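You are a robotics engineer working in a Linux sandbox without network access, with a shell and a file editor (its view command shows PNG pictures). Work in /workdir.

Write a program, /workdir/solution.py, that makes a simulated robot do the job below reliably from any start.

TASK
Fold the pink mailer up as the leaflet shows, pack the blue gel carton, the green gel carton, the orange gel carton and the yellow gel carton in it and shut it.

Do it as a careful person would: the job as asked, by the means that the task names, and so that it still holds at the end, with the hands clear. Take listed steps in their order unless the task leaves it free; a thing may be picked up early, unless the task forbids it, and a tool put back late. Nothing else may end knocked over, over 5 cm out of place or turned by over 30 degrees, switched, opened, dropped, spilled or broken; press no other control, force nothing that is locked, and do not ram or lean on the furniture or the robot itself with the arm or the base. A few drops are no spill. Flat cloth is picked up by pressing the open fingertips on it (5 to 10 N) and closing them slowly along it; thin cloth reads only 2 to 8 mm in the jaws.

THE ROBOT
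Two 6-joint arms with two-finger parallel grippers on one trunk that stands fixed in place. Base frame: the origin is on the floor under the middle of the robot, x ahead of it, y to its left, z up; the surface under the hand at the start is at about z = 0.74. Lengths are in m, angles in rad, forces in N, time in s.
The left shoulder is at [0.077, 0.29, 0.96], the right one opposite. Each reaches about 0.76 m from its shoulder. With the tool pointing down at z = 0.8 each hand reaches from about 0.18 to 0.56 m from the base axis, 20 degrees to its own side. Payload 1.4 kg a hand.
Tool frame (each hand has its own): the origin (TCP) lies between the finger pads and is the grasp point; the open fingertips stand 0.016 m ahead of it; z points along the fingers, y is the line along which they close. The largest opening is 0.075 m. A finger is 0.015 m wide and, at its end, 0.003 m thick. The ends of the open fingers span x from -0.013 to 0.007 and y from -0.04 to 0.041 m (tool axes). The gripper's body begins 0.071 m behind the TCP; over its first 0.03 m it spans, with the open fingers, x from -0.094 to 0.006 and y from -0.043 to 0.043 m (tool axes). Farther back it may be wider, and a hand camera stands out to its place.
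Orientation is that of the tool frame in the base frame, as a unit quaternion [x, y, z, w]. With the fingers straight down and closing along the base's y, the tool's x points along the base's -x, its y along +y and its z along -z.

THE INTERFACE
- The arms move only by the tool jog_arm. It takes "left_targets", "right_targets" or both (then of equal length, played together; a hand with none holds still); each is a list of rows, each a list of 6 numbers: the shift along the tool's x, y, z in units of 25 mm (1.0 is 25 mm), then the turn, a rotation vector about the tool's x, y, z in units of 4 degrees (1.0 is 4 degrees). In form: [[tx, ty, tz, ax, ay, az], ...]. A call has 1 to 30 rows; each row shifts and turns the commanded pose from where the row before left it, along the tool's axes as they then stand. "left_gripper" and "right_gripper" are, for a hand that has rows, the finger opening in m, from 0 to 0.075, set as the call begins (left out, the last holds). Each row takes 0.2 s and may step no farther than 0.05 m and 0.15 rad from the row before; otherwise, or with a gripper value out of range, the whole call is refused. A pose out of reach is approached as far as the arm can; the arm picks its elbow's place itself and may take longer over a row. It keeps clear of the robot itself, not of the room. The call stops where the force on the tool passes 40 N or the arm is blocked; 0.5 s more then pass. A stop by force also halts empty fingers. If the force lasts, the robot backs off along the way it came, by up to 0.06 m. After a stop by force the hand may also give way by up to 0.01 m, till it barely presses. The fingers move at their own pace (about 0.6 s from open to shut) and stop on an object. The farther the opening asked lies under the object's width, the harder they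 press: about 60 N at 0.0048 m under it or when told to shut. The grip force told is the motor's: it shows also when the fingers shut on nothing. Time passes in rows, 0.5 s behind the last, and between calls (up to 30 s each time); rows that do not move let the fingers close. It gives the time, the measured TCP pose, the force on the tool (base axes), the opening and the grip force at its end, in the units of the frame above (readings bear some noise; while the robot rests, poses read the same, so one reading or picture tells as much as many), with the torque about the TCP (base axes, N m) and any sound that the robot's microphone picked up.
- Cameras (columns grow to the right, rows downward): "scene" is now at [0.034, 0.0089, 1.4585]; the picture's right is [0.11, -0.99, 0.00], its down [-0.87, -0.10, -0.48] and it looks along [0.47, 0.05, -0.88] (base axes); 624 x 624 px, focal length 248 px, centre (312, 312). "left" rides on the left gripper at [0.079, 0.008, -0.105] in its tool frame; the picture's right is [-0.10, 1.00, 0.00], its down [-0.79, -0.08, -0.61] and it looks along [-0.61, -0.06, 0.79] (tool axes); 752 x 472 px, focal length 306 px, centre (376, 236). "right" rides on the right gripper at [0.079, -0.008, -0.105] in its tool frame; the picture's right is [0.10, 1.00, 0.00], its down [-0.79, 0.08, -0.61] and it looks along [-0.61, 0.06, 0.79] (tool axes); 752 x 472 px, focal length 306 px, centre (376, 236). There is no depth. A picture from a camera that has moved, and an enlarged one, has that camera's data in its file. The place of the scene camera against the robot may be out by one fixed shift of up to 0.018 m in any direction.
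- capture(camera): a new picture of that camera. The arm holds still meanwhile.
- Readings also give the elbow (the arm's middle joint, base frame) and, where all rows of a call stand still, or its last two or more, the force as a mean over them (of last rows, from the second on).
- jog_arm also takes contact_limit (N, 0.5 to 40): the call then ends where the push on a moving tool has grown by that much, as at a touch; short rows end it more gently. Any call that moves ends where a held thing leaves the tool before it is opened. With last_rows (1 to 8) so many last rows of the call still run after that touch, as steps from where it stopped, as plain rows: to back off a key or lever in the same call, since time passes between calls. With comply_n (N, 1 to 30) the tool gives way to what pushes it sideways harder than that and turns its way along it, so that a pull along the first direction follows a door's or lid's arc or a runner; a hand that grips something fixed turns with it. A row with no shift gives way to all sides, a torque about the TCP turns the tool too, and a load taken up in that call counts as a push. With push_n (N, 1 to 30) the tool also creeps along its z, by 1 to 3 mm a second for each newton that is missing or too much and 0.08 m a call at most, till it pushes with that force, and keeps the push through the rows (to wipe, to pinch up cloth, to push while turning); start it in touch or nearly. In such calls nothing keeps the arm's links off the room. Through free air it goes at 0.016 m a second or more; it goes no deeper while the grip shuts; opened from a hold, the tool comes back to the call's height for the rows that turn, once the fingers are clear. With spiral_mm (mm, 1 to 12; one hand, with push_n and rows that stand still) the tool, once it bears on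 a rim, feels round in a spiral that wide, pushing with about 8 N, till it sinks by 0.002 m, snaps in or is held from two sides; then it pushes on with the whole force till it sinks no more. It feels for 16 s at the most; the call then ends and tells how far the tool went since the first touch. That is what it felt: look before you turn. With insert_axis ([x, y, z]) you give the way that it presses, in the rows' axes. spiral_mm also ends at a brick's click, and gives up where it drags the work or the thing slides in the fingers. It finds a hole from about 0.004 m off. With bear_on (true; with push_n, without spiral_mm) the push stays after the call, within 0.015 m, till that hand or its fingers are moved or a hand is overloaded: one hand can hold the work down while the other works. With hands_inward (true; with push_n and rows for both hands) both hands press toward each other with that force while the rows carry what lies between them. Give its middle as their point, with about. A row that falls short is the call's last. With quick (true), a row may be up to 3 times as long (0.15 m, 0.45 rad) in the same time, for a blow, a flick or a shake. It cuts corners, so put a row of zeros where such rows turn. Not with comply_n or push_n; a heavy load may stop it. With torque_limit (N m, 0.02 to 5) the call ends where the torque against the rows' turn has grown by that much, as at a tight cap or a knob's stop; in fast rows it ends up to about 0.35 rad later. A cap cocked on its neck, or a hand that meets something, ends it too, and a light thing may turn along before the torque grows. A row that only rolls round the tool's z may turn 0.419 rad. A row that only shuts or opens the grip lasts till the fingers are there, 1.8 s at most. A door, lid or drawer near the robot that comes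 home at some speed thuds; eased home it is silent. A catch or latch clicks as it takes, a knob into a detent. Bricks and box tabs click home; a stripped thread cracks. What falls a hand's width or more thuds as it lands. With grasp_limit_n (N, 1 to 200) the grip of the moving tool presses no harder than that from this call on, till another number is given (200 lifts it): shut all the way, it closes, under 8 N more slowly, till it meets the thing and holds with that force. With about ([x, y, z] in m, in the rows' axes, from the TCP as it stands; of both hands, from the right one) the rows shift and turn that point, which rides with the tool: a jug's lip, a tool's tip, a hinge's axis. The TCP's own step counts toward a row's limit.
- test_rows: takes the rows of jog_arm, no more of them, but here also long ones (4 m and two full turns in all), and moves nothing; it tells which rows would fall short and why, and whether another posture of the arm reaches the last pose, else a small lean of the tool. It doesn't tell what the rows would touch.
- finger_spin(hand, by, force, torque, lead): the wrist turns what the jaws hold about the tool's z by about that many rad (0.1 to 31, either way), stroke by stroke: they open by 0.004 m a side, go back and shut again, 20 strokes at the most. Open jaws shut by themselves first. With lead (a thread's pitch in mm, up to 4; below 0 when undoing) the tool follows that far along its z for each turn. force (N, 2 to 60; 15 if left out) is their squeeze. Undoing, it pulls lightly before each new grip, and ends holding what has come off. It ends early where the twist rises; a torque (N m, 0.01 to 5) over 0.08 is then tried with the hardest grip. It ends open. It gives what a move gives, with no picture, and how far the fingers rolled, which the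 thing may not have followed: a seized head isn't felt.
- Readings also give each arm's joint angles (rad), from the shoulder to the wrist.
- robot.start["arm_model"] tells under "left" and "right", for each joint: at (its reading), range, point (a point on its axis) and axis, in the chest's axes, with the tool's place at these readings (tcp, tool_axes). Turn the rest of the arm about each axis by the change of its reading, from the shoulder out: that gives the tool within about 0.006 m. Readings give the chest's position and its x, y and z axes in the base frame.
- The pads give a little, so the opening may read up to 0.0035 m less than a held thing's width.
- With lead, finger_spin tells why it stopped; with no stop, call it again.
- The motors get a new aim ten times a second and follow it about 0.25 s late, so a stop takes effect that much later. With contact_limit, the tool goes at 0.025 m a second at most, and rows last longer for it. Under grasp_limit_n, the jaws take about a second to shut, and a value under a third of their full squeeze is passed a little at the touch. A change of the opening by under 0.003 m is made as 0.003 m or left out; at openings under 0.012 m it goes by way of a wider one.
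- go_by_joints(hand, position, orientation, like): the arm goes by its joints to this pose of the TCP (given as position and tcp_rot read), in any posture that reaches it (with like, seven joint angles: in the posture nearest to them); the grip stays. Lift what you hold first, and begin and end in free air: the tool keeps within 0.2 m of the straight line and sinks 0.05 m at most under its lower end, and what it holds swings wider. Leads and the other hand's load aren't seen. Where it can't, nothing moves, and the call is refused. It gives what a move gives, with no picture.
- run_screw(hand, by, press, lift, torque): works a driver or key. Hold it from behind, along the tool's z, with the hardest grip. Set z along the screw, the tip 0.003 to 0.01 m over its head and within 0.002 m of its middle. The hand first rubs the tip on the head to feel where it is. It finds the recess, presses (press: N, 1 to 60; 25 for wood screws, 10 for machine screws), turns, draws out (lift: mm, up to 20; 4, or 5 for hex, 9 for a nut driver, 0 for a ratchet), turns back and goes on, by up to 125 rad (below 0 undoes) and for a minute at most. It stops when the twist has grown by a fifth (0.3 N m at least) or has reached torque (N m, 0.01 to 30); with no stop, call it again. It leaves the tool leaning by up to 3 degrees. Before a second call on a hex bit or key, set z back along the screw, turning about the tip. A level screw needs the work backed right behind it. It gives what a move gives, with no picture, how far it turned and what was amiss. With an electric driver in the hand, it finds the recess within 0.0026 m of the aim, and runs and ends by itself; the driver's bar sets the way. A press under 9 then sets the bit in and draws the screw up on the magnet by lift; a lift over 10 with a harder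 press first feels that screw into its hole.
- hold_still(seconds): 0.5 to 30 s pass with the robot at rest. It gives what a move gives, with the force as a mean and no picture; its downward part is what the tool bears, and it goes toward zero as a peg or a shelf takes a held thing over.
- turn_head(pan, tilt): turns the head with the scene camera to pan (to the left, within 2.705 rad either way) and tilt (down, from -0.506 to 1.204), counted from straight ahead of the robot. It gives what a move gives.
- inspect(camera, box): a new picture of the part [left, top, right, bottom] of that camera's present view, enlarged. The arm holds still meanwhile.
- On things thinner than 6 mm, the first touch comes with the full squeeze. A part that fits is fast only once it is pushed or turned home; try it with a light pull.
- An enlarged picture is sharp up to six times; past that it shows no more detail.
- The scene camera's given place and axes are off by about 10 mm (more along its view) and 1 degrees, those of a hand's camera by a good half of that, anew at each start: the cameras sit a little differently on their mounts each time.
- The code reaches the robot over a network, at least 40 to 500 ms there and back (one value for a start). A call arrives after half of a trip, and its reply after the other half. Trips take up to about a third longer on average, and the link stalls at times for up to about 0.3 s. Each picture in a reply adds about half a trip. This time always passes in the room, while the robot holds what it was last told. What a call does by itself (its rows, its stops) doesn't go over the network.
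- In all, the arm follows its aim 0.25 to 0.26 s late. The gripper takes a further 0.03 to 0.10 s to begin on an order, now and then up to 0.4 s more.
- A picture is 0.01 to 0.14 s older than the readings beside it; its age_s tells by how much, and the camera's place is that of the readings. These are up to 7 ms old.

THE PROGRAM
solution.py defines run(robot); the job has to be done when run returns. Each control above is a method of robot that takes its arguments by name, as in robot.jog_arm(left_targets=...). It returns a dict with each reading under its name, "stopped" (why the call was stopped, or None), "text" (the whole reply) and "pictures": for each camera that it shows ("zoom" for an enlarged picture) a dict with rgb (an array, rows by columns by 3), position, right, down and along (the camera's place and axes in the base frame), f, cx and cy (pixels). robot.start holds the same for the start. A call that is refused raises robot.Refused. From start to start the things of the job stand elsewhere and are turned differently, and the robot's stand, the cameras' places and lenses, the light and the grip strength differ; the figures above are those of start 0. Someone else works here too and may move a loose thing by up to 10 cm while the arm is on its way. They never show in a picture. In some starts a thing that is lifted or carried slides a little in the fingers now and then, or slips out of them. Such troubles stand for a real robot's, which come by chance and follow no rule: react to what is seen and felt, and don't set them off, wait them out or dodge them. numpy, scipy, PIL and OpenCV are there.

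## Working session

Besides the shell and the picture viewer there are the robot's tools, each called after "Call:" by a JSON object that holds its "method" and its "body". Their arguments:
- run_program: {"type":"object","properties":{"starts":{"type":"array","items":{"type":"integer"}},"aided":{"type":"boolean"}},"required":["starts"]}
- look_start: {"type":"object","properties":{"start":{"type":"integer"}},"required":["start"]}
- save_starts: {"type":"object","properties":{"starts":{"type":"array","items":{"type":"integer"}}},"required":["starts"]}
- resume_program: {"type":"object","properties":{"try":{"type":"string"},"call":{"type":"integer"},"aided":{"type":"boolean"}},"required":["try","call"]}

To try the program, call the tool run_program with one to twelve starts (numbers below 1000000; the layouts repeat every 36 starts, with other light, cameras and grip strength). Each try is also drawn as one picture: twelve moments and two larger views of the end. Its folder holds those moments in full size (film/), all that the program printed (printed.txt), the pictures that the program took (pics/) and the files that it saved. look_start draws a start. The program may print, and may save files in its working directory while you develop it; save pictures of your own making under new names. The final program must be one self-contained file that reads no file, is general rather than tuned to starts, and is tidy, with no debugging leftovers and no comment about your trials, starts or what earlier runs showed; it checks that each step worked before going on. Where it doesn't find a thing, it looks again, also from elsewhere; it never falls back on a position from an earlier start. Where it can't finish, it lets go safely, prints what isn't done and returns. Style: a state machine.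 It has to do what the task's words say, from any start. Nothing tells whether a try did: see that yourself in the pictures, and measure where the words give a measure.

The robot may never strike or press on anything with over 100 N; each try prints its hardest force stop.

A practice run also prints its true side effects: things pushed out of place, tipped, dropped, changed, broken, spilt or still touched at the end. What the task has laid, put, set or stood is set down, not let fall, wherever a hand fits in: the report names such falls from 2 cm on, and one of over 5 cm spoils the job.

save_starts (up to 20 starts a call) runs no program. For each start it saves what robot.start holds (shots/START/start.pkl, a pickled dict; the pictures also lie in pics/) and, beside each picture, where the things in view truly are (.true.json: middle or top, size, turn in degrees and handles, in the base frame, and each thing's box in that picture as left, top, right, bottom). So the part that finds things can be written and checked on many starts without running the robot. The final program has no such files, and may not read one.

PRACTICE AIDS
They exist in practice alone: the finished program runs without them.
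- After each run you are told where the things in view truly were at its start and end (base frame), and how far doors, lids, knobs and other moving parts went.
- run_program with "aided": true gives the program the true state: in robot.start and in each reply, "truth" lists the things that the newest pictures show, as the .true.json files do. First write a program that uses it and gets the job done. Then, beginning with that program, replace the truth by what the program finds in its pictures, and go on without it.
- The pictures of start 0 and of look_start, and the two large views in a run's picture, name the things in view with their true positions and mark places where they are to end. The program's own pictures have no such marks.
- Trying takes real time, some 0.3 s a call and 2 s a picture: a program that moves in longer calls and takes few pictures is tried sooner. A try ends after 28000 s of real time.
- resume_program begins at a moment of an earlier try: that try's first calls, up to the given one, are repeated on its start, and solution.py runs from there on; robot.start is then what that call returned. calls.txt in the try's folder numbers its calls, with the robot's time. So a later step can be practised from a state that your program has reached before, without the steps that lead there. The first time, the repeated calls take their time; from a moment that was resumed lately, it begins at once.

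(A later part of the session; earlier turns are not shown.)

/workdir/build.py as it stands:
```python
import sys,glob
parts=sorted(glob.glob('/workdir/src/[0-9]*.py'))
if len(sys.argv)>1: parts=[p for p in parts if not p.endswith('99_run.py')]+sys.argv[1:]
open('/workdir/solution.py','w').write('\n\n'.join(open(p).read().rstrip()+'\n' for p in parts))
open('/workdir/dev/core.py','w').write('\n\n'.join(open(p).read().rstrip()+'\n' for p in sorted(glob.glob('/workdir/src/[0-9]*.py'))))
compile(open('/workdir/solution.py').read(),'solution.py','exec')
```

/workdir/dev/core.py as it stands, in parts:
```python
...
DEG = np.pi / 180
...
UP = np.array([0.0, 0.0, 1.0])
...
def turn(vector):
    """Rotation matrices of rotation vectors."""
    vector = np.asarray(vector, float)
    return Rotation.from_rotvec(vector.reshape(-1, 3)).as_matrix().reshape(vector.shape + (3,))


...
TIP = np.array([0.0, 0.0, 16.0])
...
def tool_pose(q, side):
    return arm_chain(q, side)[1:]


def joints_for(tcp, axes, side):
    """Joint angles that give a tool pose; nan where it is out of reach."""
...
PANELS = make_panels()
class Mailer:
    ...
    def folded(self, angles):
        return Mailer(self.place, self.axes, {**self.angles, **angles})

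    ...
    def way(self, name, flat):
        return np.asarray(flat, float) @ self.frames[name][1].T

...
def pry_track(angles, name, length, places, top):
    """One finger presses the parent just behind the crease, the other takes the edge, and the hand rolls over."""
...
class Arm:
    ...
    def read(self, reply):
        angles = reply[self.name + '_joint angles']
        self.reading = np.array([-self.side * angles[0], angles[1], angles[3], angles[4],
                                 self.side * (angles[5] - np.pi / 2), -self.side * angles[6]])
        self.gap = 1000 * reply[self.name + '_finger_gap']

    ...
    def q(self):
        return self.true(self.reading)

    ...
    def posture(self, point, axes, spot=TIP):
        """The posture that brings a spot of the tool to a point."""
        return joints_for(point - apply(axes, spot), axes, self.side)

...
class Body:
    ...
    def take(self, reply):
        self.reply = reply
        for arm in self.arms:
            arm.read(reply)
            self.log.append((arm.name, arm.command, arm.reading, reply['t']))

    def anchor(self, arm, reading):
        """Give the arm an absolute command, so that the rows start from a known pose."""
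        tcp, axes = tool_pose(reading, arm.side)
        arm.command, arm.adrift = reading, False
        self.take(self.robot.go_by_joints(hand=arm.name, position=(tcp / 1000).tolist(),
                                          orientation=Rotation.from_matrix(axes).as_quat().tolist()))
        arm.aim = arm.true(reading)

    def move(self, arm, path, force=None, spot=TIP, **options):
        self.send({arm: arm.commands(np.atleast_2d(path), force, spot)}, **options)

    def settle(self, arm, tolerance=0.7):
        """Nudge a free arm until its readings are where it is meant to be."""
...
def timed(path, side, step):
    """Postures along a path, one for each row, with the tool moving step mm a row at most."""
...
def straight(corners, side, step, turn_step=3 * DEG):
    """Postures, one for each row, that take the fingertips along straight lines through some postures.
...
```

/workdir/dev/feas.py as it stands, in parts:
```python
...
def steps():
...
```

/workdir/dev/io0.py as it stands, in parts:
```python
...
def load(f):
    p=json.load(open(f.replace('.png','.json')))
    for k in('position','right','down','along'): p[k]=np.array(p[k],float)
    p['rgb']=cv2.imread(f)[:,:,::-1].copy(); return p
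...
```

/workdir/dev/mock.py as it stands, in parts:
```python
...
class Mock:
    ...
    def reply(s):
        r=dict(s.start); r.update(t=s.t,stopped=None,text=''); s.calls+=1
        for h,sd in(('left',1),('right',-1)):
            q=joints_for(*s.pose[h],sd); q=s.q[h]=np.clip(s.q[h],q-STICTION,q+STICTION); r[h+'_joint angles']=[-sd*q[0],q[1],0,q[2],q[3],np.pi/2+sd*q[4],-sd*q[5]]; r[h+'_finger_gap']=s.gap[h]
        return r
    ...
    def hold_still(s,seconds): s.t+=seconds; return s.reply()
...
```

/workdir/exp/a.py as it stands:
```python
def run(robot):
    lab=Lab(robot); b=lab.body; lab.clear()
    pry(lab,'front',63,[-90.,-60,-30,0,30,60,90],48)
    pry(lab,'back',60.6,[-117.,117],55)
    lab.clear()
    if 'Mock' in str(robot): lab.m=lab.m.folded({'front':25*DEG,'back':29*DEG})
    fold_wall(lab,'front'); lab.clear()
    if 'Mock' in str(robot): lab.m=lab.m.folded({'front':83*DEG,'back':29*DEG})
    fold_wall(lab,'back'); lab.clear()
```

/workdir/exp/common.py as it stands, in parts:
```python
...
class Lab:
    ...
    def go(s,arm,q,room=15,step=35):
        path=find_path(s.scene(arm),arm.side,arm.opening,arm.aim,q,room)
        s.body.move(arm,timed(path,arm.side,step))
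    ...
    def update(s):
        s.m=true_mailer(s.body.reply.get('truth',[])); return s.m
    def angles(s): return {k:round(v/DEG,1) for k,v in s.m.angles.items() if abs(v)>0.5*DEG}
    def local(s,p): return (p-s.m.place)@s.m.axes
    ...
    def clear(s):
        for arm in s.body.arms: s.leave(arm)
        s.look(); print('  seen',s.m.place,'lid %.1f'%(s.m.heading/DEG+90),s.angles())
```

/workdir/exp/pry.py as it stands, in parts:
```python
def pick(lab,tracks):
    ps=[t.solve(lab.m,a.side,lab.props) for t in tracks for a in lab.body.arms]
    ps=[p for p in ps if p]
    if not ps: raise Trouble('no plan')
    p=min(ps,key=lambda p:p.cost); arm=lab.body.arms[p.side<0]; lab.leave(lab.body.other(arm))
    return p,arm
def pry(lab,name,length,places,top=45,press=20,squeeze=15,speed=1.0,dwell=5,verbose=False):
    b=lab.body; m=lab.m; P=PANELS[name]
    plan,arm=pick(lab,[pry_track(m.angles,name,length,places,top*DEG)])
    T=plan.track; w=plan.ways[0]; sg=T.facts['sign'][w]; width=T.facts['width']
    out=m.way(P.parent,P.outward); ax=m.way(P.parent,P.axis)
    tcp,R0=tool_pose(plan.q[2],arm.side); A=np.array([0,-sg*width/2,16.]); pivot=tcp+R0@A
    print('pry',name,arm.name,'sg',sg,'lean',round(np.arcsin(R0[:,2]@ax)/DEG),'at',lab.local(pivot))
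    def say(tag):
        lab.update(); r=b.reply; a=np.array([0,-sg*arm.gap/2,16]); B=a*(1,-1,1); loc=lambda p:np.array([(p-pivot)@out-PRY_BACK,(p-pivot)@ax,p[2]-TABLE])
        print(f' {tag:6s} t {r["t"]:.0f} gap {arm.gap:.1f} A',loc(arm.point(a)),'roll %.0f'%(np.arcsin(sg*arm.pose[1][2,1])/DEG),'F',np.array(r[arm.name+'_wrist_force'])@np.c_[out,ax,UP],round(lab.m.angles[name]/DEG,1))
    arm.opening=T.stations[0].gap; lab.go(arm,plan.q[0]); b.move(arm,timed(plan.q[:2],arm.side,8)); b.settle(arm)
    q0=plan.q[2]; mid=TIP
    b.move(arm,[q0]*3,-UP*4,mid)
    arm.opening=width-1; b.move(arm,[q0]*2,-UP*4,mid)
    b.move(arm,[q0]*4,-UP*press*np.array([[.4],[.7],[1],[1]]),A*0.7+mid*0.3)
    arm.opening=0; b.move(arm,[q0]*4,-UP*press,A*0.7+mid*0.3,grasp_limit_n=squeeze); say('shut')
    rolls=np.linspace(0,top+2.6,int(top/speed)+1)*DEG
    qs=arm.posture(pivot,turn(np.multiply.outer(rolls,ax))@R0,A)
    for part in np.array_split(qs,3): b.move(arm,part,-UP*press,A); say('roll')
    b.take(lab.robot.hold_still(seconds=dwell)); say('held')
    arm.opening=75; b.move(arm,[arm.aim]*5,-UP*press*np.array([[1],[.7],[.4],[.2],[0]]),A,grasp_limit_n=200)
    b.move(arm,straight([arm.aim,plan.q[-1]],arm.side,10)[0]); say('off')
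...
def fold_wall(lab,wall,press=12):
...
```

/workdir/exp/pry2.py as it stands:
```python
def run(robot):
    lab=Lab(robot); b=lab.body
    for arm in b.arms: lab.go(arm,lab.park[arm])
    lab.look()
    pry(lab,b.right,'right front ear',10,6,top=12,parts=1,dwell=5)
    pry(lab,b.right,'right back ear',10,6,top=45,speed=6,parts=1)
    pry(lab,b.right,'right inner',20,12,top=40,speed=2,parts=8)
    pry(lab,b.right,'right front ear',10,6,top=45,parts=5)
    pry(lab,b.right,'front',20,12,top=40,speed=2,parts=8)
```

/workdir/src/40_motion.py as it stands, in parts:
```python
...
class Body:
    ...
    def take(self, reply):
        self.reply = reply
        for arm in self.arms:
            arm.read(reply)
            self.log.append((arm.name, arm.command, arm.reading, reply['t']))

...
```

```bash
cd /workdir && for r in 019 020 021; do echo == $r; cut -c1-150 runs/${r}_start7/printed.txt | head -32; done
```

```text
== 019
['pink mailer', 'blue gel carton', 'pink mailer inside', 'green gel carton', 'orange gel carton', 'yellow gel carton', 'pink mailer front wall', 'pink
right front ear right sg -1 lean 0 room 0.25 press 10 squeeze 6
 hover  gap 71.8 f 0.0 A [-4.9  0.5  5.6] B [66.8  0.2  2.4] F [ 0.8 -1.   1.2] {} [0. 0.]
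 down   gap 71.8 f 0.0 A [-3.8 -0.6  3.4] B [67.9 -0.5  0.3] F [-0.9  0.8 13.9] {} [0. 0.]
 shut   gap 65.7 f 8.3 A [-1.7 -0.6  3.3] B [64.  -0.8  0.8] F [ 1.3  0.1 10.6] {} [0.8 0.2]
 roll   gap 65.4 f 6.4 A [-2.1 -0.8  4. ] B [63.  -0.9 10.4] F [ 1.  -4.6  9.9] {'right front ear': 8.4} [0.8 0.3]
 roll   gap 65.0 f 4.8 A [-3.1 -0.7  4.1] B [59.6 -0.7 21.3] F [ 0.9 -1.7 10.9] {'right front ear': 19.0} [0.8 0.3]
 roll   gap 50.2 f 0.1 A [ 0.8 -1.1  4.3] B [46.4 -1.1 25.4] F [ 1.6  4.2 10.8] {'right front ear': 2.4} [-0.8 -0.1]
 roll   gap 14.4 f 0.1 A [11.1 -1.7  6.4] B [23.4 -1.4 13.9] F [0.6 1.3 2.9] {'right front ear': 2.9} [2.4 1. ]
 open   gap 74.5 f 0.0 A [7.1 2.3 6. ] B [66.1  0.9 51.4] F [ 1.2 -2.2  1.1] {} [-1.7  1.1]
 off    gap 74.9 f 0.0 A [ 8.9  3.4 45.9] B [68.4  1.8 91.4] F [ 0.9  3.8 -2.2] {'right front ear': 4.3} [-2.2  1. ]
right inner right sg -1 lean 0 room 0.25 press 10 squeeze 6
 hover  gap 71.1 f 0.0 A [-5.6  1.2  5.7] B [65.4  1.2  2.4] F [-1.8  5.3  1.6] {'right front ear': 4.3} [0. 0.]
 down   gap 70.7 f 0.0 A [-4.8  1.3  3. ] B [65.9  1.5  0.1] F [-1.8  5.8 11.8] {'right front ear': 4.3} [0. 0.]
 shut   gap 66.1 f 3.3 A [-2.8 -0.2  3.4] B [63.3 -0.2  1. ] F [ 2.  -4.   8.6] {'right front ear': 4.3} [1. 0.]
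 roll   gap 63.1 f 5.5 A [-0.3  0.1  4. ] B [62.5  0.1 10. ] F [ 2.9 -3.6  8.8] {'right front ear': 4.3, 'right top': 2.3, 'right inner': 5.6} [ 0.6 -
 roll   gap 63.1 f 4.4 A [-1.5 -0.7  4.9] B [59.4 -0.6 21.5] F [ 2.2 -6.1  9.4] {'right front ear': 4.3, 'right top': 7.1, 'right inner': 10.8} [ 0.6 
 roll   gap 44.8 f 0.1 A [ 2.1 -0.4  4.8] B [42.6 -0.2 23.9] F [ 0.3  2.1 10.6] {'right front ear': 4.3, 'right inner': 1.3} [-0.5 -0.2]
 roll   gap 15.6 f 0.2 A [9.5 0.6 5.5] B [22.8  0.7 13.8] F [1.6 3.2 5. ] {'right front ear': 4.3, 'right top': -0.7, 'right inner': 1.2} [4.7 0.9]
 open   gap 74.5 f 0.0 A [4.9 0.5 6.7] B [63.8 -0.4 52.3] F [2.5 1.2 2.6] {'right front ear': 4.3, 'right top': -0.9, 'right inner': 0.9} [-0.2  0.4]
 off    gap 74.9 f 0.1 A [ 4.1  2.3 44.2] B [63.6  0.9 89.7] F [ 0.8  5.3 -0.9] {'right front ear': 4.3, 'right top': -0.9, 'right inner': 0.9} [-0.4 
left inner left sg 1 lean -30 room 0.19 press 14 squeeze 10
 hover  gap 71.1 f 0.1 A [-2.2 -0.8  5.4] B [68.9 -0.8  2.7] F [ 0.2 -0.4 -1.9] {'right front ear': 4.3, 'right top': -0.9, 'right inner': 0.9} [0. 0.
Traceback (most recent call last):
  File "solution.py", line 624, in run
    pry(lab,b.left,'left inner',14,10)
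    ~~~^^^^^^^^^^^^^^^^^^^^^^^^^^^^^^^
  File "solution.py", line 607, in pry
== 020
right front ear right sg -1 lean 0 room 0.25 press 10 squeeze 6
 shut   over -0.2 gap 63.1 f 6.0 A [0.2 1.3 3.6] B [63.3  1.4  1.6] F [ 2.1 -0.6 10.7] [0.4, -0.0] [0.4 0.1]
 roll   over 0.6 gap 62.7 f 4.4 A [-0.7  0.7  4.8] B [61.2  0.8 15. ] F [ 2.8 -3.3  8.1] [12.0, -0.0] [0.4 0.1]
 dwell  over 0.5 gap 62.7 f 3.8 A [-0.7  0.7  4.8] B [61.2  0.8 15. ] F [ 1.7 -3.1  9.3] [12.1, -0.0] [0.4 0.1]
 dwell  over 0.4 gap 62.7 f 4.1 A [-0.3  1.1  4.6] B [61.5  1.2 14.9] F [ 1.  -1.7  8.5] [12.1, -0.0] [0.4 0.1]
 dwell  over 0.2 gap 62.7 f 4.6 A [-0.3  0.6  4.5] B [61.5  0.7 14.9] F [ 1.8 -1.3  7.5] [12.2, -0.0] [0.4 0.1]
 dwell  over 0.2 gap 62.7 f 4.0 A [-0.6  0.6  4.5] B [61.2  0.7 14.9] F [ 1.5 -2.5  8.5] [12.2, -0.0] [0.4 0.1]
 dwell  over 0.3 gap 62.7 f 4.1 A [-0.5  0.5  4.5] B [61.3  0.7 14.9] F [ 1.2 -1.3  8. ] [12.2, -0.0] [0.4 0.1]
 held   over -0.1 gap 62.7 f 3.9 A [-0.5  1.4  4.2] B [61.3  1.6 14.6] F [ 0.5 -1.7  8.8] [12.3, -0.0] [0.4 0.1]
 off    over 56.7 gap 74.9 f 0.1 A [ 0.4  0.8 43.7] B [73.9  1.  58.1] F [-0.6 -0.1 -2.2] [0.0, 0.0] [ 0.1 -0.1]
right back ear right sg -1 lean 10 room 0.23 press 10 squeeze 6
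 shut   over -0.6 gap 67.3 f 4.3 A [-2.5 -0.9  3. ] B [64.8 -1.   0.8] F [ 2.4 -5.  11.2] [-0.0, -0.0] [ 1.2 -0.5]
 roll   over 21.5 gap 32.3 f 0.2 A [ 3.3 -0.7  4.9] B [28.5 -0.7 25. ] F [0.2 1.9 9.6] [4.2, 0.0] [0. 0.]
 off    over 91.3 gap 74.9 f 0.1 A [ 2.8  1.1 46. ] B [57.7  0.3 97. ] F [-0.7 -5.  -2.6] [4.0, -0.0] [0.4 0.4]
right inner right sg -1 lean 0 room 0.25 press 20 squeeze 12
 shut   over -2.2 gap 66.9 f 13.1 A [-2.7  0.   1.8] B [64.2 -0.4 -0.5] F [ 2.8 -4.  18.8] [-0.0, 0.2] [1.5 0.2]
 roll   over -1.7 gap 66.5 f 12.5 A [-1.4  0.1  2.1] B [65.  -0.2  3.6] F [ 2.9 -2.5 19.4] [1.6, 1.9] [1.5 0.2]
 roll   over -1.7 gap 66.5 f 12.1 A [-2.5  0.   2.6] B [63.5 -0.2 11. ] F [ 3.8 -5.8 18.5] [5.1, 4.9] [1.5 0.2]
 roll   over -1.9 gap 66.1 f 10.4 A [-3.2 -0.6  2.8] B [61.1 -0.7 18. ] F [ 1.9 -2.1 18.9] [8.5, 8.1] [1.5 0.2]
 roll   over -2.0 gap 65.7 f 9.1 A [-4.5 -0.8  2.8] B [57.7 -1.  23.7] F [ 0.7 -4.9 19.4] [11.6, 10.9] [1.5 0.2]
 roll   over -2.2 gap 62.7 f 12.2 A [-2.8 -0.4  3. ] B [54.1 -0.5 29.3] F [ 1.2 -0.5 21.6] [21.6, 7.5] [ 0.6 -0.1]
 roll   over -2.3 gap 62.3 f 10.9 A [-3.9 -0.5  2.4] B [50.5 -0.6 32.8] F [ 1.   4.6 21.4] [26.7, 7.2] [ 0.6 -0.1]
 roll   over -2.3 gap 62.3 f 9.1 A [-4.2 -0.2  2.3] B [48.4 -0.3 35.7] F [ 2.3  2.7 20.7] [30.3, 7.1] [ 0.6 -0.1]
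 roll   over -2.0 gap 61.9 f 8.4 A [-4.4 -0.8  2.6] B [45.4 -0.8 39.5] F [ 3.1  3.  19.8] [35.0, 6.9] [ 0.6 -0.1]
 held   over -1.4 gap 61.6 f 7.2 A [-4.7 -1.   2.9] B [44.7 -1.1 39.6] F [ 1.4  1.8 20.9] [37.3, 4.7] [ 0.6 -0.1]
 off    over 67.7 gap 74.9 f 0.0 A [-3.   2.6 42.7] B [55.1  1.2 89.9] F [ 0.4 -0.6 -2.1] [17.2, 0.5] [ 0.6 -0.1]
right front ear right sg -1 lean 0 room 0.25 press 10 squeeze 6
 shut   over -0.2 gap 66.9 f 5.3 A [-2.  -0.1  3.8] B [64.9 -0.4  1.2] F [ 1.4 -0.1 10.5] [0.0, -0.0] [1.2 0.5]
 roll   over 7.6 gap 47.5 f 0.1 A [ 4.7 -0.4  4.1] B [52.  -0.3  9. ] F [ 0.4 -2.6  7.8] [0.0, -0.0] [1.4 0.6]
 off    over 52.7 gap 74.9 f 0.0 A [-5.1  1.  45.6] B [69.3  1.4 54.1] F [ 0.4 -2.2 -2.8] [0.0, -0.0] [-1.2  0.2]
front right sg -1 lean -20 room 0.12 press 20 squeeze 12
 shut   over -2.7 gap 62.3 f 11.3 A [ 2.1 -3.5  0.1] B [64.4 -3.4 -1.3] F [ 1.9  0.3 21.3] [0.0, 0.0] [ 0.7 -0.2]
== 021
front left sg -1 lean -20 at [-60.  -62.5   3.3] press 26 squeeze 20
 near   t 28 gap 66.1 f 0.5 A [-3.   0.6  5.1] B [63.   0.8  2.3] roll -2 F [2.  0.8 5. ] {} [0.2 0.1]
 press  t 30 gap 66.1 f 0.3 A [ 0.9  8.6 -3.1] B [67.   9.  -4.4] roll -1 F [ 0.1  1.1 26.9] {} [0.2 0.1]
 shut   t 37 gap 61.2 f 18.1 A [ 5.2  7.6 -2.2] B [66.4  8.4 -3.4] roll -1 F [ 1.6 -1.  27.1] {} [0.2 0.1]
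 roll   t 40 gap 58.5 f 19.1 A [6.3 6.5 0.3] B [64.2  7.   9. ] roll 8 F [ 2.3 -0.3 25.5] {'front': 9.8} [0.2 0.1]
 roll   t 42 gap 58.5 f 19.3 A [3.1 4.9 1.8] B [58.2  5.2 21.4] roll 20 F [ 4.4 -0.1 24.2] {'front': 21.3} [0.2 0.1]
 roll   t 44 gap 58.5 f 18.8 A [0.5 2.3 2.3] B [51.9  2.7 30.3] roll 29 F [ 4.5  0.9 25.3] {'front': 30.6} [0.2 0.1]
 roll   t 46 gap 58.1 f 18.8 A [-0.6  1.6  2.2] B [45.1  2.  38.1] roll 38 F [ 4.2 -0.2 23.9] {'front': 40.4} [0.2 0.1]
 roll   t 48 gap 58.1 f 18.4 A [-1.2  1.2  0.6] B [37.5  1.8 43.9] roll 48 F [ 4.6  1.7 25.2] {'front': 50.5} [0.2 0.1]
 held   t 59 gap 58.1 f 18.5 A [-2.   1.5  0.6] B [36.7  2.  43.9] roll 48 F [ 3.6  2.2 25.1] {'front': 50.6} [0.1 0.3]
 off    t 64 gap 74.9 f 0.0 A [-17.6  12.   31.9] B [45.1 12.  72.8] roll 33 F [ 0.6  0.1 -2.1] {'front': 26.2} [-0.3  0.1]
back left sg 1 lean 20 at [-117.    62.5    3.3] press 26 squeeze 20
 near   t 88 gap 63.8 f 0.6 A [-4.2 -2.9  3.2] B [59.5 -3.1  0.4] roll -2 F [-1.  -1.5  3.6] {'front': 26.2} [ 0.2 -0.3]
 press  t 89 gap 63.8 f 0.1 A [-5.6 -6.9 -1.2] B [58.2 -7.1 -3.6] roll -2 F [ 0.7  1.1 24.1] {'front': 26.2} [ 0.2 -0.3]
 shut   t 94 gap 54.7 f 18.6 A [ 2.7 -5.7 -1.7] B [57.4 -6.2 -3. ] roll -1 F [ 0.3 -0.1 23.1] {'front': 26.2} [ 0.3 -0.7]
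 roll   t 96 gap 54.7 f 18.4 A [-0.2 -6.7 -1.8] B [54.1 -7.   4.7] roll 7 F [ 3.4  1.8 21.7] {'front': 26.2, 'back': 8.1} [ 0.3 -0.7]
 roll   t 98 gap 54.7 f 18.0 A [-2.8 -8.  -2.3] B [49.3 -8.  14.4] roll 18 F [ 4.4  1.2 19.5] {'front': 26.2, 'back': 19.4, 'left back ear': -1.3} [ 0
 roll   t 100 gap 54.7 f 17.3 A [-4.  -8.5 -2.9] B [44.5 -8.4 22.4] roll 27 F [ 4.7  1.1 19.6] {'front': 26.2, 'back': 29.3, 'left back ear': -2.0} [ 
 roll   t 102 gap 54.7 f 17.0 A [-5.6 -9.3 -5.4] B [38.3 -8.7 27.3] roll 37 F [ 3.8  1.  23.4] {'front': 26.2, 'back': 38.8, 'left back ear': -2.7} [ 
 roll   t 104 gap 54.7 f 17.6 A [-6.2 -9.  -5.9] B [31.4 -8.1 33.9] roll 47 F [ 2.3  1.  23.2] {'front': 26.2, 'back': 48.6, 'left back ear': -3.5, 'l
 held   t 115 gap 54.7 f 17.1 A [-5.8 -8.9 -5.5] B [31.7 -8.  34.3] roll 47 F [ 3.8  1.9 23. ] {'front': 26.2, 'back': 48.7, 'left back ear': -3.4, 'l
Traceback (most recent call last):
  File "solution.py", line 970, in run
    pry(lab,best,name,length,places,pic=True)
    ~~~^^^^^^^^^^^^^^^^^^^^^^^^^^^^^^^^^^^^^^
  File "solution.py", line 959, in pry
    b.move(arm,qs[::-3][:int(len(qs)*0.4/3)+1],-UP*press,A)
    ~~~~~~^^^^^^^^^^^^^^^^^^^^^^^^^^^^^^^^^^^^^^^^^^^^^^^^^
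```

```bash
cd /workdir && ls runs/021_start7/pics runs/020_start7/pics | head -40; grep -n "inspect" exp/pry1.py exp/pry2.py | cut -c1-250
```

```text
runs/020_start7/pics:
000_left.json
000_left.png
000_right.json
000_right.png
000_scene.json
000_scene.png
006_scene.json
006_scene.png
026_right.json
026_right.png
027_scene.json
027_scene.png
067_right.json
067_right.png
068_scene.json
068_scene.png

runs/021_start7/pics:
000_left.json
000_left.png
000_right.json
000_right.png
000_scene.json
000_scene.png
006_scene.json
006_scene.png
027_left.json
027_left.png
028_scene.json
028_scene.png
037_scene.json
037_scene.png
058_left.json
058_left.png
059_scene.json
059_scene.png
```

```bash
cd /workdir && python3 -c "
from PIL import Image
a=Image.open('runs/021_start7/pics/027_left.png');b=Image.open('runs/021_start7/pics/058_left.png')
W=Image.new('RGB',(1504,472));W.paste(a,(0,0));W.paste(b,(752,0));W.save('pics/a.png')"
```

```text
(no output)
```

View /workdir/pics/a.png

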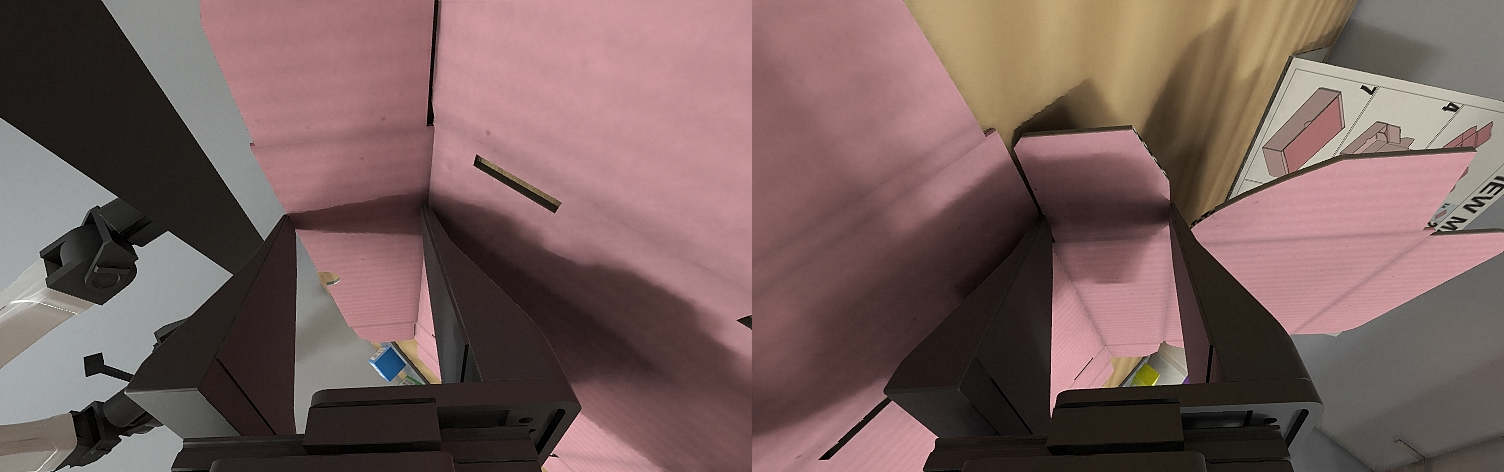

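```bash
cd /workdir && python3 - <<'E'
s=open('exp/pry.py').read()
a=s.index('def pry('); b=s.index('EDGE=')
new='''def pry(lab,name,length,places,top=45,press=22,squeeze=15,speed=1.5,dwell=5,rows=2):
    b=lab.body; m=lab.m; P=PANELS[name]
    plan,arm=pick(lab,[pry_track(m.angles,name,length,places,top*DEG)])
    T=plan.track; w=plan.ways[0]; sg=T.facts['sign'][w]; width=T.facts['width']
    out=m.way(P.parent,P.outward); ax=m.way(P.parent,P.axis)
    tcp,R0=tool_pose(plan.q[2],arm.side); A=np.array([0,-sg*width/2,16.]); pivot=tcp+R0@A
    print('pry',name,arm.name,'sg',sg,'lean',round(np.arcsin(R0[:,2]@ax)/DEG),'at',lab.local(pivot),'press',press,'S',squeeze,'from %.1f'%(m.angles[name]/DEG))
    arm.opening=T.stations[0].gap; lab.go(arm,plan.q[0]); b.move(arm,timed(plan.q[:2],arm.side,8),grasp_limit_n=200); b.settle(arm)
    q0=plan.q[2]; log=[]
    def say(): lab.update(); log.append('%.0f:%.1f/%.0f/%.0f'%(lab.m.angles[name]/DEG,arm.gap,b.reply[arm.name+'_finger_force'],b.reply[arm.name+'_wrist_force'][2]))
    ok=True
    try:
        b.move(arm,[q0]*3,-UP*5,TIP-A*(0,0.3,0))
        arm.opening=width-1; b.move(arm,[q0]*2,-UP*5,TIP-A*(0,0.3,0)); say()
        b.move(arm,[q0]*4,-UP*press*np.array([[.4],[.7],[1],[1]]),TIP+A*(0,0.2,0))
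        arm.opening=width-16; b.move(arm,[q0]*4,-UP*press,TIP+A*(0,0.2,0),grasp_limit_n=squeeze); say()
        b.move(arm,[q0]*3,-UP*press,TIP+A*np.array([[0,.5,0],[0,.8,0],[0,1,0]])); say()
        rolls=np.linspace(0,top+2.6,int(top/speed)+1)*DEG
        qs=arm.posture(pivot,turn(np.multiply.outer(rolls,ax))@R0,A)
        for k in range(0,len(qs),rows):
            b.move(arm,qs[k:k+rows],-UP*press,A); say()
            if arm.gap<arm.opening+0.8: ok=False; break
        if ok: b.take(lab.robot.hold_still(seconds=dwell)); say()
        arm.opening=75; b.move(arm,[arm.aim]*5,-UP*press*np.array([[1],[.7],[.4],[.2],[0]]),A,grasp_limit_n=200)
    except Trouble as e:
        ok=False; log.append(str(e)[17:90]); arm.opening=75; b.move(arm,[arm.aim]*2,grasp_limit_n=200)
    t,R=tool_pose(arm.aim,arm.side)
    b.move(arm,straight([arm.aim,joints_for(t-35*R[:,2],R,arm.side)],arm.side,10)[0])
    if arm.adrift: b.anchor(arm,arm.reading)
    lab.update(); print('  ',' '.join(log),'OK' if ok else 'SLIP','set %.1f'%(lab.m.angles[name]/DEG))
    return ok
'''
open('exp/pry.py','w').write(s[:a]+new+s[b:])
open('exp/a.py','w').write('''def run(robot):
    lab=Lab(robot); b=lab.body; lab.clear()
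    for name,length,places in(('right inner',63.6,[-35.,35]),('left inner',63.6,[-35.,35]),('front',63,[-90.,-60,-30,30,60,90]),('back',60.6,[-117.,117])):
        for S in(11,15,20):
            ok=pry(lab,name,length,places,40,22,S); lab.clear()
            if ok: break
''')
E
python3 build.py exp/common.py exp/pry.py exp/a.py && python3 dev/mock.py 7 | tail -3
```

```text
   -0:63.6/0/0 -0:48.6/0/0 -0:48.6/0/0 -0:48.6/0/0 SLIP set -0.0
  seen [401.8 -69.  741.4] lid 18.5 {}
start 7 sim 282 calls 136 cpu 1.0
```

Call:
{"method": "run_program", "body": {"starts": [7], "aided": true}}

```text
start 7: the program ran to its end; ended at 452 s after 216 calls; force stops 0; side effects: none; picture: runs/024_start7/film.png
truly, at the start (base frame, m): pink mailer middle [0.402, -0.069, 0.741], turned -71.0 degrees; blue gel carton middle [0.419, -0.454, 0.766], turned -90.0 degrees; pink mailer inside top [0.406, -0.068, 0.743], turned -71.0 degrees; green gel carton middle [0.489, -0.457, 0.766], turned -95.0 degrees; orange gel carton middle [0.559, -0.461, 0.766], turned -92.0 degrees; yellow gel carton middle [0.629, -0.465, 0.766], turned -96.0 degrees; pink mailer front wall middle [0.309, -0.1, 0.741], turned to 0.0 degrees (shut 90.0, open 0.0); pink mailer left front ear middle [0.267, 0.028, 0.741], turned to -0.0 degrees (shut 90.0, open 0.0); pink mailer left outer wall middle [0.357, 0.064, 0.741], turned to 0.0 degrees (shut 90.0, open 0.0); pink mailer left wall top middle [0.346, 0.097, 0.741], turned to 0.0 degrees (shut 90.0, open 0.0); pink mailer left inner wall middle [0.335, 0.129, 0.741], turned to 0.0 degrees (shut 90.0, open 0.0); pink mailer right front ear middle [0.353, -0.227, 0.741], turned to -0.0 degrees (shut 90.0, open 0.0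); pink mailer back wall middle [0.495, -0.038, 0.741], turned to -0.0 degrees (shut 90.0, open 0.0); pink mailer left back ear middle [0.451, 0.09, 0.741], turned to 0.0 degrees (shut 90.0, open 0.0); pink mailer right outer wall middle [0.446, -0.202, 0.741], turned to 0.0 degrees (shut 90.0, open 0.0); pink mailer right wall top middle [0.458, -0.235, 0.741], turned to 0.0 degrees (shut 90.0, open 0.0)
truly, at the end (base frame, m): pink mailer middle [0.406, -0.081, 0.742], turned -71.0 degrees; blue gel carton middle [0.419, -0.454, 0.766], turned -90.0 degrees; pink mailer inside top [0.41, -0.079, 0.743], turned -71.0 degrees; green gel carton middle [0.489, -0.457, 0.766], turned -95.0 degrees; orange gel carton middle [0.559, -0.461, 0.766], turned -92.0 degrees; yellow gel carton middle [0.629, -0.465, 0.766], turned -96.0 degrees; pink mailer right front ear middle [0.361, -0.239, 0.753], turned to 0.0 degrees (shut 90.0, open 0.0); carton board middle [0.524, -0.459, 0.744], turned -93.0 degrees
truly, parts that move: pink mailer front wall turns from 90 (shut) to 0 (open) degrees: 0 at the start, 0 to 46.6 on the way, 22.1 at the end; pink mailer left front ear turns from 90 (shut) to 0 (open) degrees: -0 at the start, -0 to -0 on the way, -0 at the end; pink mailer left outer wall turns from 90 (shut) to 0 (open) degrees: 0 at the start, -0.1 to 0.5 on the way, -0 at the end; pink mailer left wall top turns from 90 (shut) to 0 (open) degrees: 0 at the start, -0.5 to 6.3 on the way, 0.1 at the end; pink mailer left inner wall turns from 90 (shut) to 0 (open) degrees: 0 at the start, -0.8 to 41.8 on the way, 17.6 at the end; pink mailer right front ear turns from 90 (shut) to 0 (open) degrees: -0 at the start, -0 to -0 on the way, 0 at the end; pink mailer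 back wall turns from 90 (shut) to 0 (open) degrees: -0 at the start, -0.1 to 39.2 on the way, 13.6 at the end; pink mailer left back ear turns from 90 (shut) to 0 (open) degrees: 0 at the start, 0 to 16.7 on the way, 4.9 at the end
/21 8:65.7/8/20 10:65.7/7/18 12:65.7/7/20 ed: stopped in row 2 (right hand): the arm was blocked (hand on something SLIP set 0.0
  seen [406.  -78.  741.4] lid 19.0 {'right inner': 19.4}
pry left inner right sg 1 lean 15 at [-174.1   35.     2.8] press 22 S 15 from 0.0
   0:67.3/1/4 0:62.3/11/21 0:62.3/11/20 2:62.3/10/22 5:62.3/10/21 8:61.9/10/21 11:61.9/9/21 14:61.9/9/20 18:61.2/11/20 21:61.2/11/20 24:60.8/10/20 27:60.8/10/20 31:60.8/9/20 34:59.7/9/19 37:59.7/9/20 40:59.7/9/20 42:59.7/9/18 42:59.7/8/20 OK set 17.6
  seen [406.  -81.  741.4] lid 19.0 {'right inner': 19.4, 'left inner': 17.6}
pry front left sg -1 lean -15 at [-90.  -62.5   2.8] press 22 S 11 from 0.0
   0:66.1/2/5 0:65.4/9/22 0:65.4/9/21 1:65.0/9/21 5:65.0/8/20 8:65.0/8/24 11:65.0/8/20 15:64.6/6/20 18:63.1/8/20 21:63.1/7/20 4:53.6/0/20 4:49.8/0/20 SLIP set 4.7
  seen [406.  -80.  741.4] lid 19.0 {'front': 4.7, 'right inner': 19.4, 'left inner': 17.6}
pry front left sg -1 lean -15 at [-90.  -62.5   2.8] press 22 S 15 from 4.7
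   5:66.1/1/4 5:59.3/14/20 5:59.3/14/21 7:59.3/14/21 10:59.3/13/20 14:58.9/10/20 16:58.9/10/21 20:58.9/11/20 23:58.9/11/20 26:58.9/11/19 29:58.9/11/20 32:58.9/10/20 36:58.9/11/20 38:58.9/11/20 42:58.9/11/20 45:58.9/11/20 47:58.9/10/21 47:58.9/10/20 OK set 22.1
  seen [407.  -80.  741.4] lid 19.0 {'front': 22.1, 'right inner': 19.4, 'left inner': 17.6}
pry back left sg 1 lean 7 at [-117.    62.5    2.1] press 22 S 11 from -0.0
   -0:63.8/0/1 0:62.3/8/18 0:61.9/14/19 0:61.6/13/19 4:61.6/12/18 6:61.6/12/18 8:61.2/10/19 9:61.2/10/17 11:61.2/9/18 14:60.8/9/18 0:50.9/0/17 0:47.1/0/18 SLIP set 0.4
  seen [407.  -80.  741.4] lid 19.0 {'front': 22.1, 'right inner': 19.4, 'left back ear': 2.5, 'left inner': 17.6}
pry back left sg 1 lean 7 at [-117.    62.5    2.1] press 22 S 15 from 0.4
   0:63.8/1/4 0:61.6/11/21 0:61.6/11/21 1:61.6/11/17 4:61.6/10/19 0:49.8/0/19 0:49.8/0/19 0:49.4/0/18 SLIP set 0.0
  seen [407.  -79.  741.4] lid 19.0 {'front': 22.1, 'right inner': 19.4, 'left back ear': 4.8, 'left inner': 17.6}
pry back left sg 1 lean 8 at [-117.    62.5    2.1] press 22 S 20 from 0.0
   0:63.5/0/1 0:55.5/19/18 0:55.5/19/16 1:55.5/19/19 5:55.5/19/17 8:55.5/18/17 10:55.5/18/17 14:55.5/18/18 16:55.5/18/16 19:55.5/19/17 22:55.5/19/17 25:55.5/19/18 28:55.5/19/18 31:55.5/19/17 34:55.5/19/18 37:55.5/19/17 39:55.5/18/19 39:55.5/19/18 OK set 13.6
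  seen [406.  -81.  741.4] lid 19.0 {'front': 22.1, 'back': 13.6, 'lid': -1.3, 'right inner': 19.4, 'left back ear': 4.9, 'left inner': 17.6}
```

```bash
cd /workdir && head -9 runs/024_start7/printed.txt | cut -c1-420
```

```text
  seen [402.  -69.  741.4] lid 19.0 {}
pry right inner right sg -1 lean -8 at [174.1 -35.    2.1] press 22 S 11 from 0.0
   -0:67.3/2/6 0:66.9/12/24 0:66.9/12/24 2:66.5/11/20 4:66.5/11/21 7:66.5/10/20 10:66.1/10/20 12:66.1/9/22 13:66.1/9/20 15:66.1/9/20 18:65.7/8/24 21:65.7/7/25 26:65.4/14/23 30:65.0/13/24 33:65.0/11/22 37:64.6/10/24 40:64.6/9/24 41:64.2/9/24 OK set 19.4
  seen [401.  -67.  741.4] lid 18.0 {'right inner': 19.4}
pry left inner right sg 1 lean 22 at [-174.1   35.     3.5] press 22 S 11 from 0.0
   0:67.3/1/5 0:66.5/11/19 0:66.1/9/20 1:65.7/9/21 5:65.7/8/19 7:65.7/8/21 8:65.7/8/20 10:65.7/7/18 12:65.7/7/20 ed: stopped in row 2 (right hand): the arm was blocked (hand on something SLIP set 0.0
  seen [406.  -78.  741.4] lid 19.0 {'right inner': 19.4}
pry left inner right sg 1 lean 15 at [-174.1   35.     2.8] press 22 S 15 from 0.0
   0:67.3/1/4 0:62.3/11/21 0:62.3/11/20 2:62.3/10/22 5:62.3/10/21 8:61.9/10/21 11:61.9/9/21 14:61.9/9/20 18:61.2/11/20 21:61.2/11/20 24:60.8/10/20 27:60.8/10/20 31:60.8/9/20 34:59.7/9/19 37:59.7/9/20 40:59.7/9/20 42:59.7/9/18 42:59.7/8/20 OK set 17.6
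```

```bash
cd /workdir && python3 - <<'E'
s=open('exp/pry.py').read()
s=s.replace("top=45,press=22,squeeze=15,speed=1.5,dwell=5,rows=2","top=45,press=22,squeeze=20,speed=1.5,dwell=6,rows=10")
open('exp/pry.py','w').write(s)
s=open('src/40_motion.py').read()
s=s.replace("self.log.append((arm.name, arm.command, arm.reading, reply['t']))","self.log.append((arm.name, arm.command, arm.reading, reply['t'], reply.get('stopped')))")
open('src/40_motion.py','w').write(s)
open('exp/a.py','w').write('''def steps(lab):
    pry(lab,'front',63,[-90.,-60,-30,30,60,90],48)
    pry(lab,'back',60.6,[-114.,114],55)
    lab.clear()
    if 'Mock' in str(lab.robot): lab.m=lab.m.folded({'front':25*DEG,'back':25*DEG})
    fold_wall(lab,'front'); lab.clear()
    if 'Mock' in str(lab.robot): lab.m=lab.m.folded({'front':83*DEG,'back':25*DEG})
    fold_wall(lab,'back'); lab.clear()
''')
s=open('exp/common.py').read()
s+='''def run(robot):
    lab=Lab(robot)
    try: lab.clear(); steps(lab)
    except Trouble as e: print('TROUBLE',e)
    finally: pickle.dump(lab.body.log,open('log.pkl','wb'))
'''
open('exp/common.py','w').write(s)
E
python3 build.py exp/common.py exp/pry.py exp/a.py && python3 dev/mock.py 7 | cut -c1-200| tail -3
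```

```text
  seen [401.8 -69.  741.4] lid 18.5 {}
TROUBLE no plan
start 7 sim 93 calls 38 cpu 1.2
```

Call:
{"method": "run_program", "body": {"starts": [7], "aided": true}}

```text
start 7: the program ran to its end; ended at 113 s after 50 calls; force stops 1, the hardest at 40 N; side effects: box left back ear is still touched; box left side is still touched; picture: runs/025_start7/film.png
truly, at the start (base frame, m): pink mailer middle [0.402, -0.069, 0.741], turned -71.0 degrees; blue gel carton middle [0.419, -0.454, 0.766], turned -90.0 degrees; pink mailer inside top [0.406, -0.068, 0.743], turned -71.0 degrees; green gel carton middle [0.489, -0.457, 0.766], turned -95.0 degrees; orange gel carton middle [0.559, -0.461, 0.766], turned -92.0 degrees; yellow gel carton middle [0.629, -0.465, 0.766], turned -96.0 degrees; pink mailer front wall middle [0.309, -0.1, 0.741], turned to 0.0 degrees (shut 90.0, open 0.0); pink mailer left front ear middle [0.267, 0.028, 0.741], turned to -0.0 degrees (shut 90.0, open 0.0); pink mailer left outer wall middle [0.357, 0.064, 0.741], turned to 0.0 degrees (shut 90.0, open 0.0); pink mailer left wall top middle [0.346, 0.097, 0.741], turned to 0.0 degrees (shut 90.0, open 0.0); pink mailer left inner wall middle [0.335, 0.129, 0.741], turned to 0.0 degrees (shut 90.0, open 0.0); pink mailer right front ear middle [0.353, -0.227, 0.741], turned to -0.0 degrees (shut 90.0, open 0.0); pink mailer back wall middle [0.495, -0.038, 0.741], turned to -0.0 degrees (shut 90.0, open 0.0); pink mailer left back ear middle [0.451, 0.09, 0.741], turned to 0.0 degrees (shut 90.0, open 0.0); pink mailer right outer wall middle [0.446, -0.202, 0.741], turned to 0.0 degrees (shut 90.0, open 0.0); pink mailer right wall top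 middle [0.458, -0.235, 0.741], turned to 0.0 degrees (shut 90.0, open 0.0)
truly, at the end (base frame, m): pink mailer middle [0.502, 0.626, 0.734], turned 67.0 degrees; blue gel carton middle [0.419, -0.454, 0.766], turned -90.0 degrees; green gel carton middle [0.489, -0.457, 0.766], turned -95.0 degrees; orange gel carton middle [0.559, -0.461, 0.766], turned -92.0 degrees; yellow gel carton middle [0.629, -0.465, 0.766], turned -96.0 degrees; pink mailer left back ear middle [0.363, 0.536, 0.746], turned to -6.4 degrees (shut 90.0, open 0.0); pink mailer left outer wall middle [0.45, 0.501, 0.77], turned to -4.3 degrees (shut 90.0, open 0.0); pink mailer left wall top middle [0.438, 0.469, 0.777], turned to 0.8 degrees (shut 90.0, open 0.0); pink mailer left inner wall middle [0.425, 0.438, 0.785], turned to 0.2 degrees (shut 90.0, open 0.0); pink mailer back wall middle [0.412, 0.657, 0.713], turned to 12.4 degrees (shut 90.0, open 0.0); pink mailer left lid wing middle [0.276, 0.586, 0.737], turned to 1.3 degrees (shut 90.0, open 0.0); pink mailer left front ear middle [0.535, 0.483, 0.81], turned to 0.1 degrees (shut 90.0, open 0.0); pink mailer lid middle [0.323, 0.692, 0.704], turned to -1.1 degrees (shut 90.0, open 0.0); pink mailer front wall middle [0.586, 0.603, 0.774], turned to 26.1 degrees (shut 90.0, open 0.0); pink mailer tuck flap middle [0.236, 0.725, 0.694], turned to -0.2 degrees (shut 90.0, open 0.0); pink mailer right back ear middle [0.464, 0.776, 0.677], turned to 1.0 degrees (shut 90.0, open 0.0)
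truly, parts that move: pink mailer front wall turns from 90 (shut) to 0 (open) degrees: 0 at the start, 0 to 49.4 on the way, 26.1 at the end; pink mailer left front ear turns from 90 (shut) to 0 (open) degrees: -0 at the start, -0 to 0.2 on the way, 0.1 at the end; pink mailer left outer wall turns from 90 (shut) to 0 (open) degrees: 0 at the start, -4.3 to 0.9 on the way, -4.3 at the end; pink mailer left wall top turns from 90 (shut) to 0 (open) degrees: 0 at the start, 0 to 0.8 on the way, 0.8 at the end; pink mailer left inner wall turns from 90 (shut) to 0 (open) degrees: 0 at the start, 0 to 0.2 on the way, 0.2 at the end; pink mailer right front ear turns from 90 (shut) to 0 (open) degrees: -0 at the start, -0 to -0 on the way, -0 at the end; pink mailer back wall turns from 90 (shut) to 0 (open) degrees: -0 at the start, -5.5 to 35.4 on the way, 12.4 at the end; pink mailer left back ear turns from 90 (shut) to 0 (open) degrees: 0 at the start, -6.4 to 6.1 on the way, -6.4 at the end
  seen [402.  -69.  741.4] lid 19.0 {}
pry front left sg -1 lean -15 at [-90.  -62.5   2.8] press 22 S 20 from 0.0
   0:66.1/1/7 0:57.0/18/24 0:57.0/18/23 14:57.0/18/23 29:56.6/18/23 45:56.6/18/22 49:56.6/18/22 49:56.6/17/21 ed: stopped in row 3 (left hand): the force on the tool passed its limit  SLIP set 25.1
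pry back left sg 1 lean 23 at [-114.    62.5    3.5] press 22 S 20 from 0.2
   0:63.8/0/3 0:55.1/16/19 0:55.1/20/19 ed: stopped in row 10 (left hand): the held thing left the tool; the comm SLIP set -5.2
  seen [296.  609.  741.4] lid 160.0 {'front': 25.0, 'back': -5.5, 'right back ear': 1.0, 'left back ear': 1.8}
fold front left cost 0.02 tip [-31.8 -61.2  40.1] z [ 3.4 -1.2 -9.3] bends [1 1 1 1 1 1 1 1 1 1 1 1 1 1 1]
 at     t 108 gap 54.7 lag [ 1.7 -2.3  1.8] rot [0.6 0.3 0. ] F [-0.7 -1.2  8.1] {'front': 26.2, 'back': 32.9, 'right back ear': 1.0, 'left outer': -3.4} [186.6 -95.6  -4.4] 4
 shut   t 110 gap 54.7 lag [ 2.  -3.5  3. ] rot [ 0.9  0.3 -0. ] F [ 2.4 -2.5  2.8] {'front': 26.2, 'back': 32.9, 'right back ear': 1.0, 'left outer': -3.4} [186.9 -94.6  -4.4] 4
TROUBLE the arm was stopped: stopped in row 5 (left hand): the held thing left the tool; the commanded pose is now the measured one
```

View /workdir/runs/025_start7/film.png

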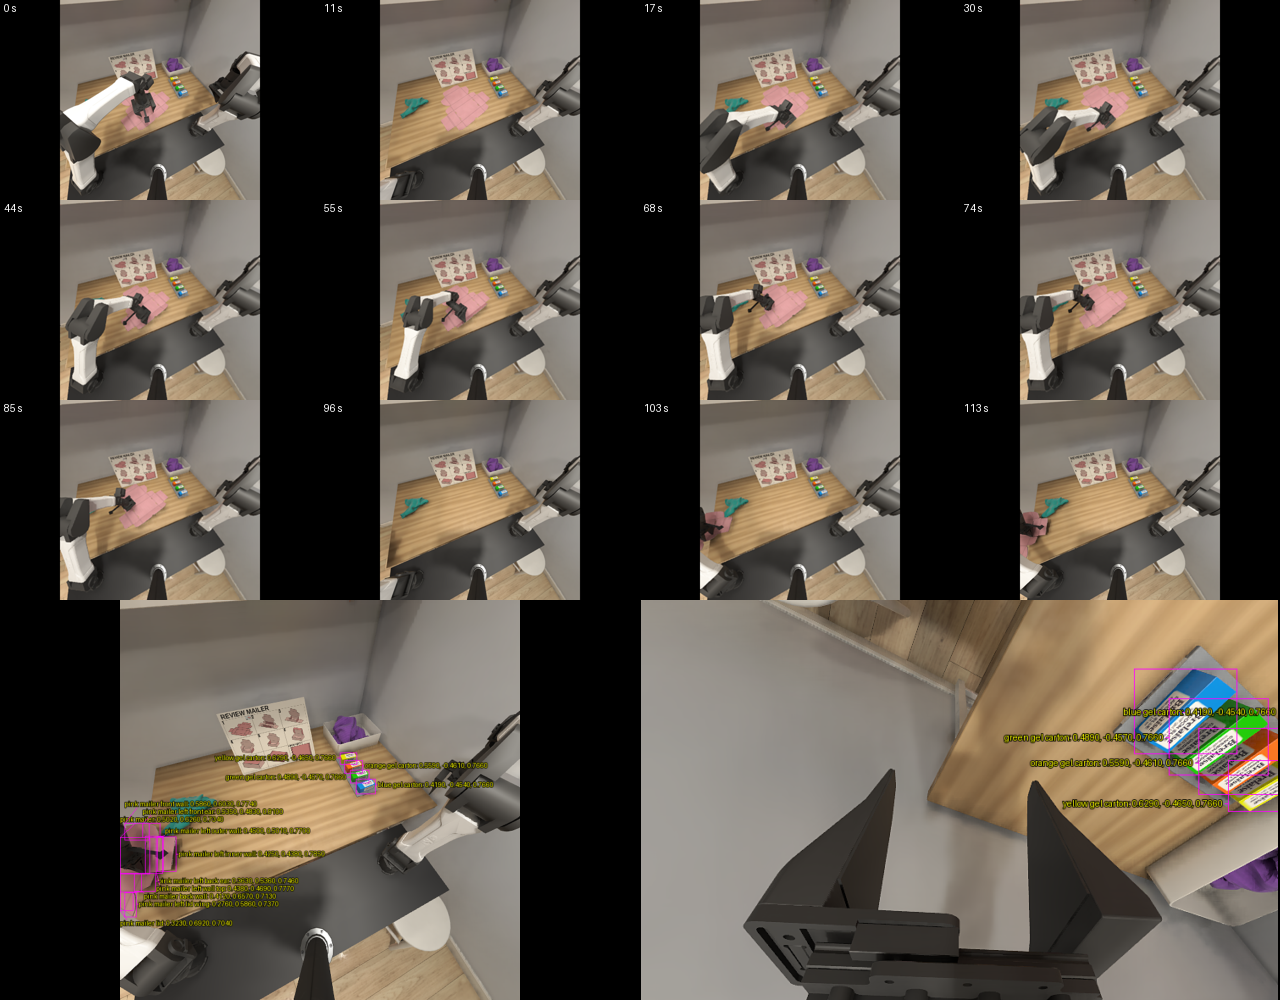

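```bash
cd /workdir && cat > dev/lg.py <<'E'
import sys,glob,pickle; sys.path.insert(0,'/workdir/dev')
from core import *
np.set_printoptions(suppress=True,precision=1,linewidth=200)
run=sorted(glob.glob(f'/workdir/runs/{sys.argv[1]}*'))[-1]
L=pickle.load(open(glob.glob(run+'/**/log.pkl',recursive=True)[0],'rb'))
lim=float(sys.argv[2])
for name,c,r,t,st in L:
    if c is None: continue
    sd=1 if name=='left' else -1
    (p,R),(p2,R2)=tool_pose(c,sd),tool_pose(r,sd)
    d=np.linalg.norm(p-p2)
    if d>lim: print(name,round(t),'off %.0f'%d,(c-r)/DEG,(st or '')[:70])
E
python3 dev/lg.py 025 20
```

```text
left 30 off 72 [ 0.2  6.3  2.8  2.6 -1.5 -0.3] 
left 36 off 70 [ 0.9  6.   3.2  1.8 -1.7 -0.2] 
left 38 off 74 [ 0.7  6.1  3.1  2.5 -4.4 -1.1] 
left 41 off 68 [0.9 6.1 3.2 1.4 0.3 0.1] 
left 44 off 62 [ 0.9  6.5  2.  -2.1  5.2  1.4] 
left 47 off 74 [ 0.8  6.   2.  -8.5  9.3  2.5] 
left 48 off 80 [  0.8   6.1   1.5 -10.   10.1   3. ] 
left 56 off 80 [  0.8   6.1   1.5 -10.   10.2   3. ] 
left 77 off 86 [0.  6.3 3.5 3.1 2.6 0.2] 
left 80 off 87 [-0.2  6.3  3.3  3.9  2.6  0.4] 
left 82 off 78 [-0.1  6.   3.   1.8  4.1  1.6] 
left 85 off 104 [-0.8  5.3  5.   6.4  3.2 -0.3] stopped in row 10 (left hand): the held thing left the tool; the comma
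left 104 off 24 [ 0.1  2.1  0.5  2.6 -1.5  0.5] 
left 106 off 31 [-0.1  2.6  0.9  3.2 -1.8  0.6] 
left 107 off 34 [ 0.2  2.7  1.2  3.3 -2.1  0.7] 
left 108 off 38 [-0.2  2.8  1.5  3.4 -2.4  0.7] 
```

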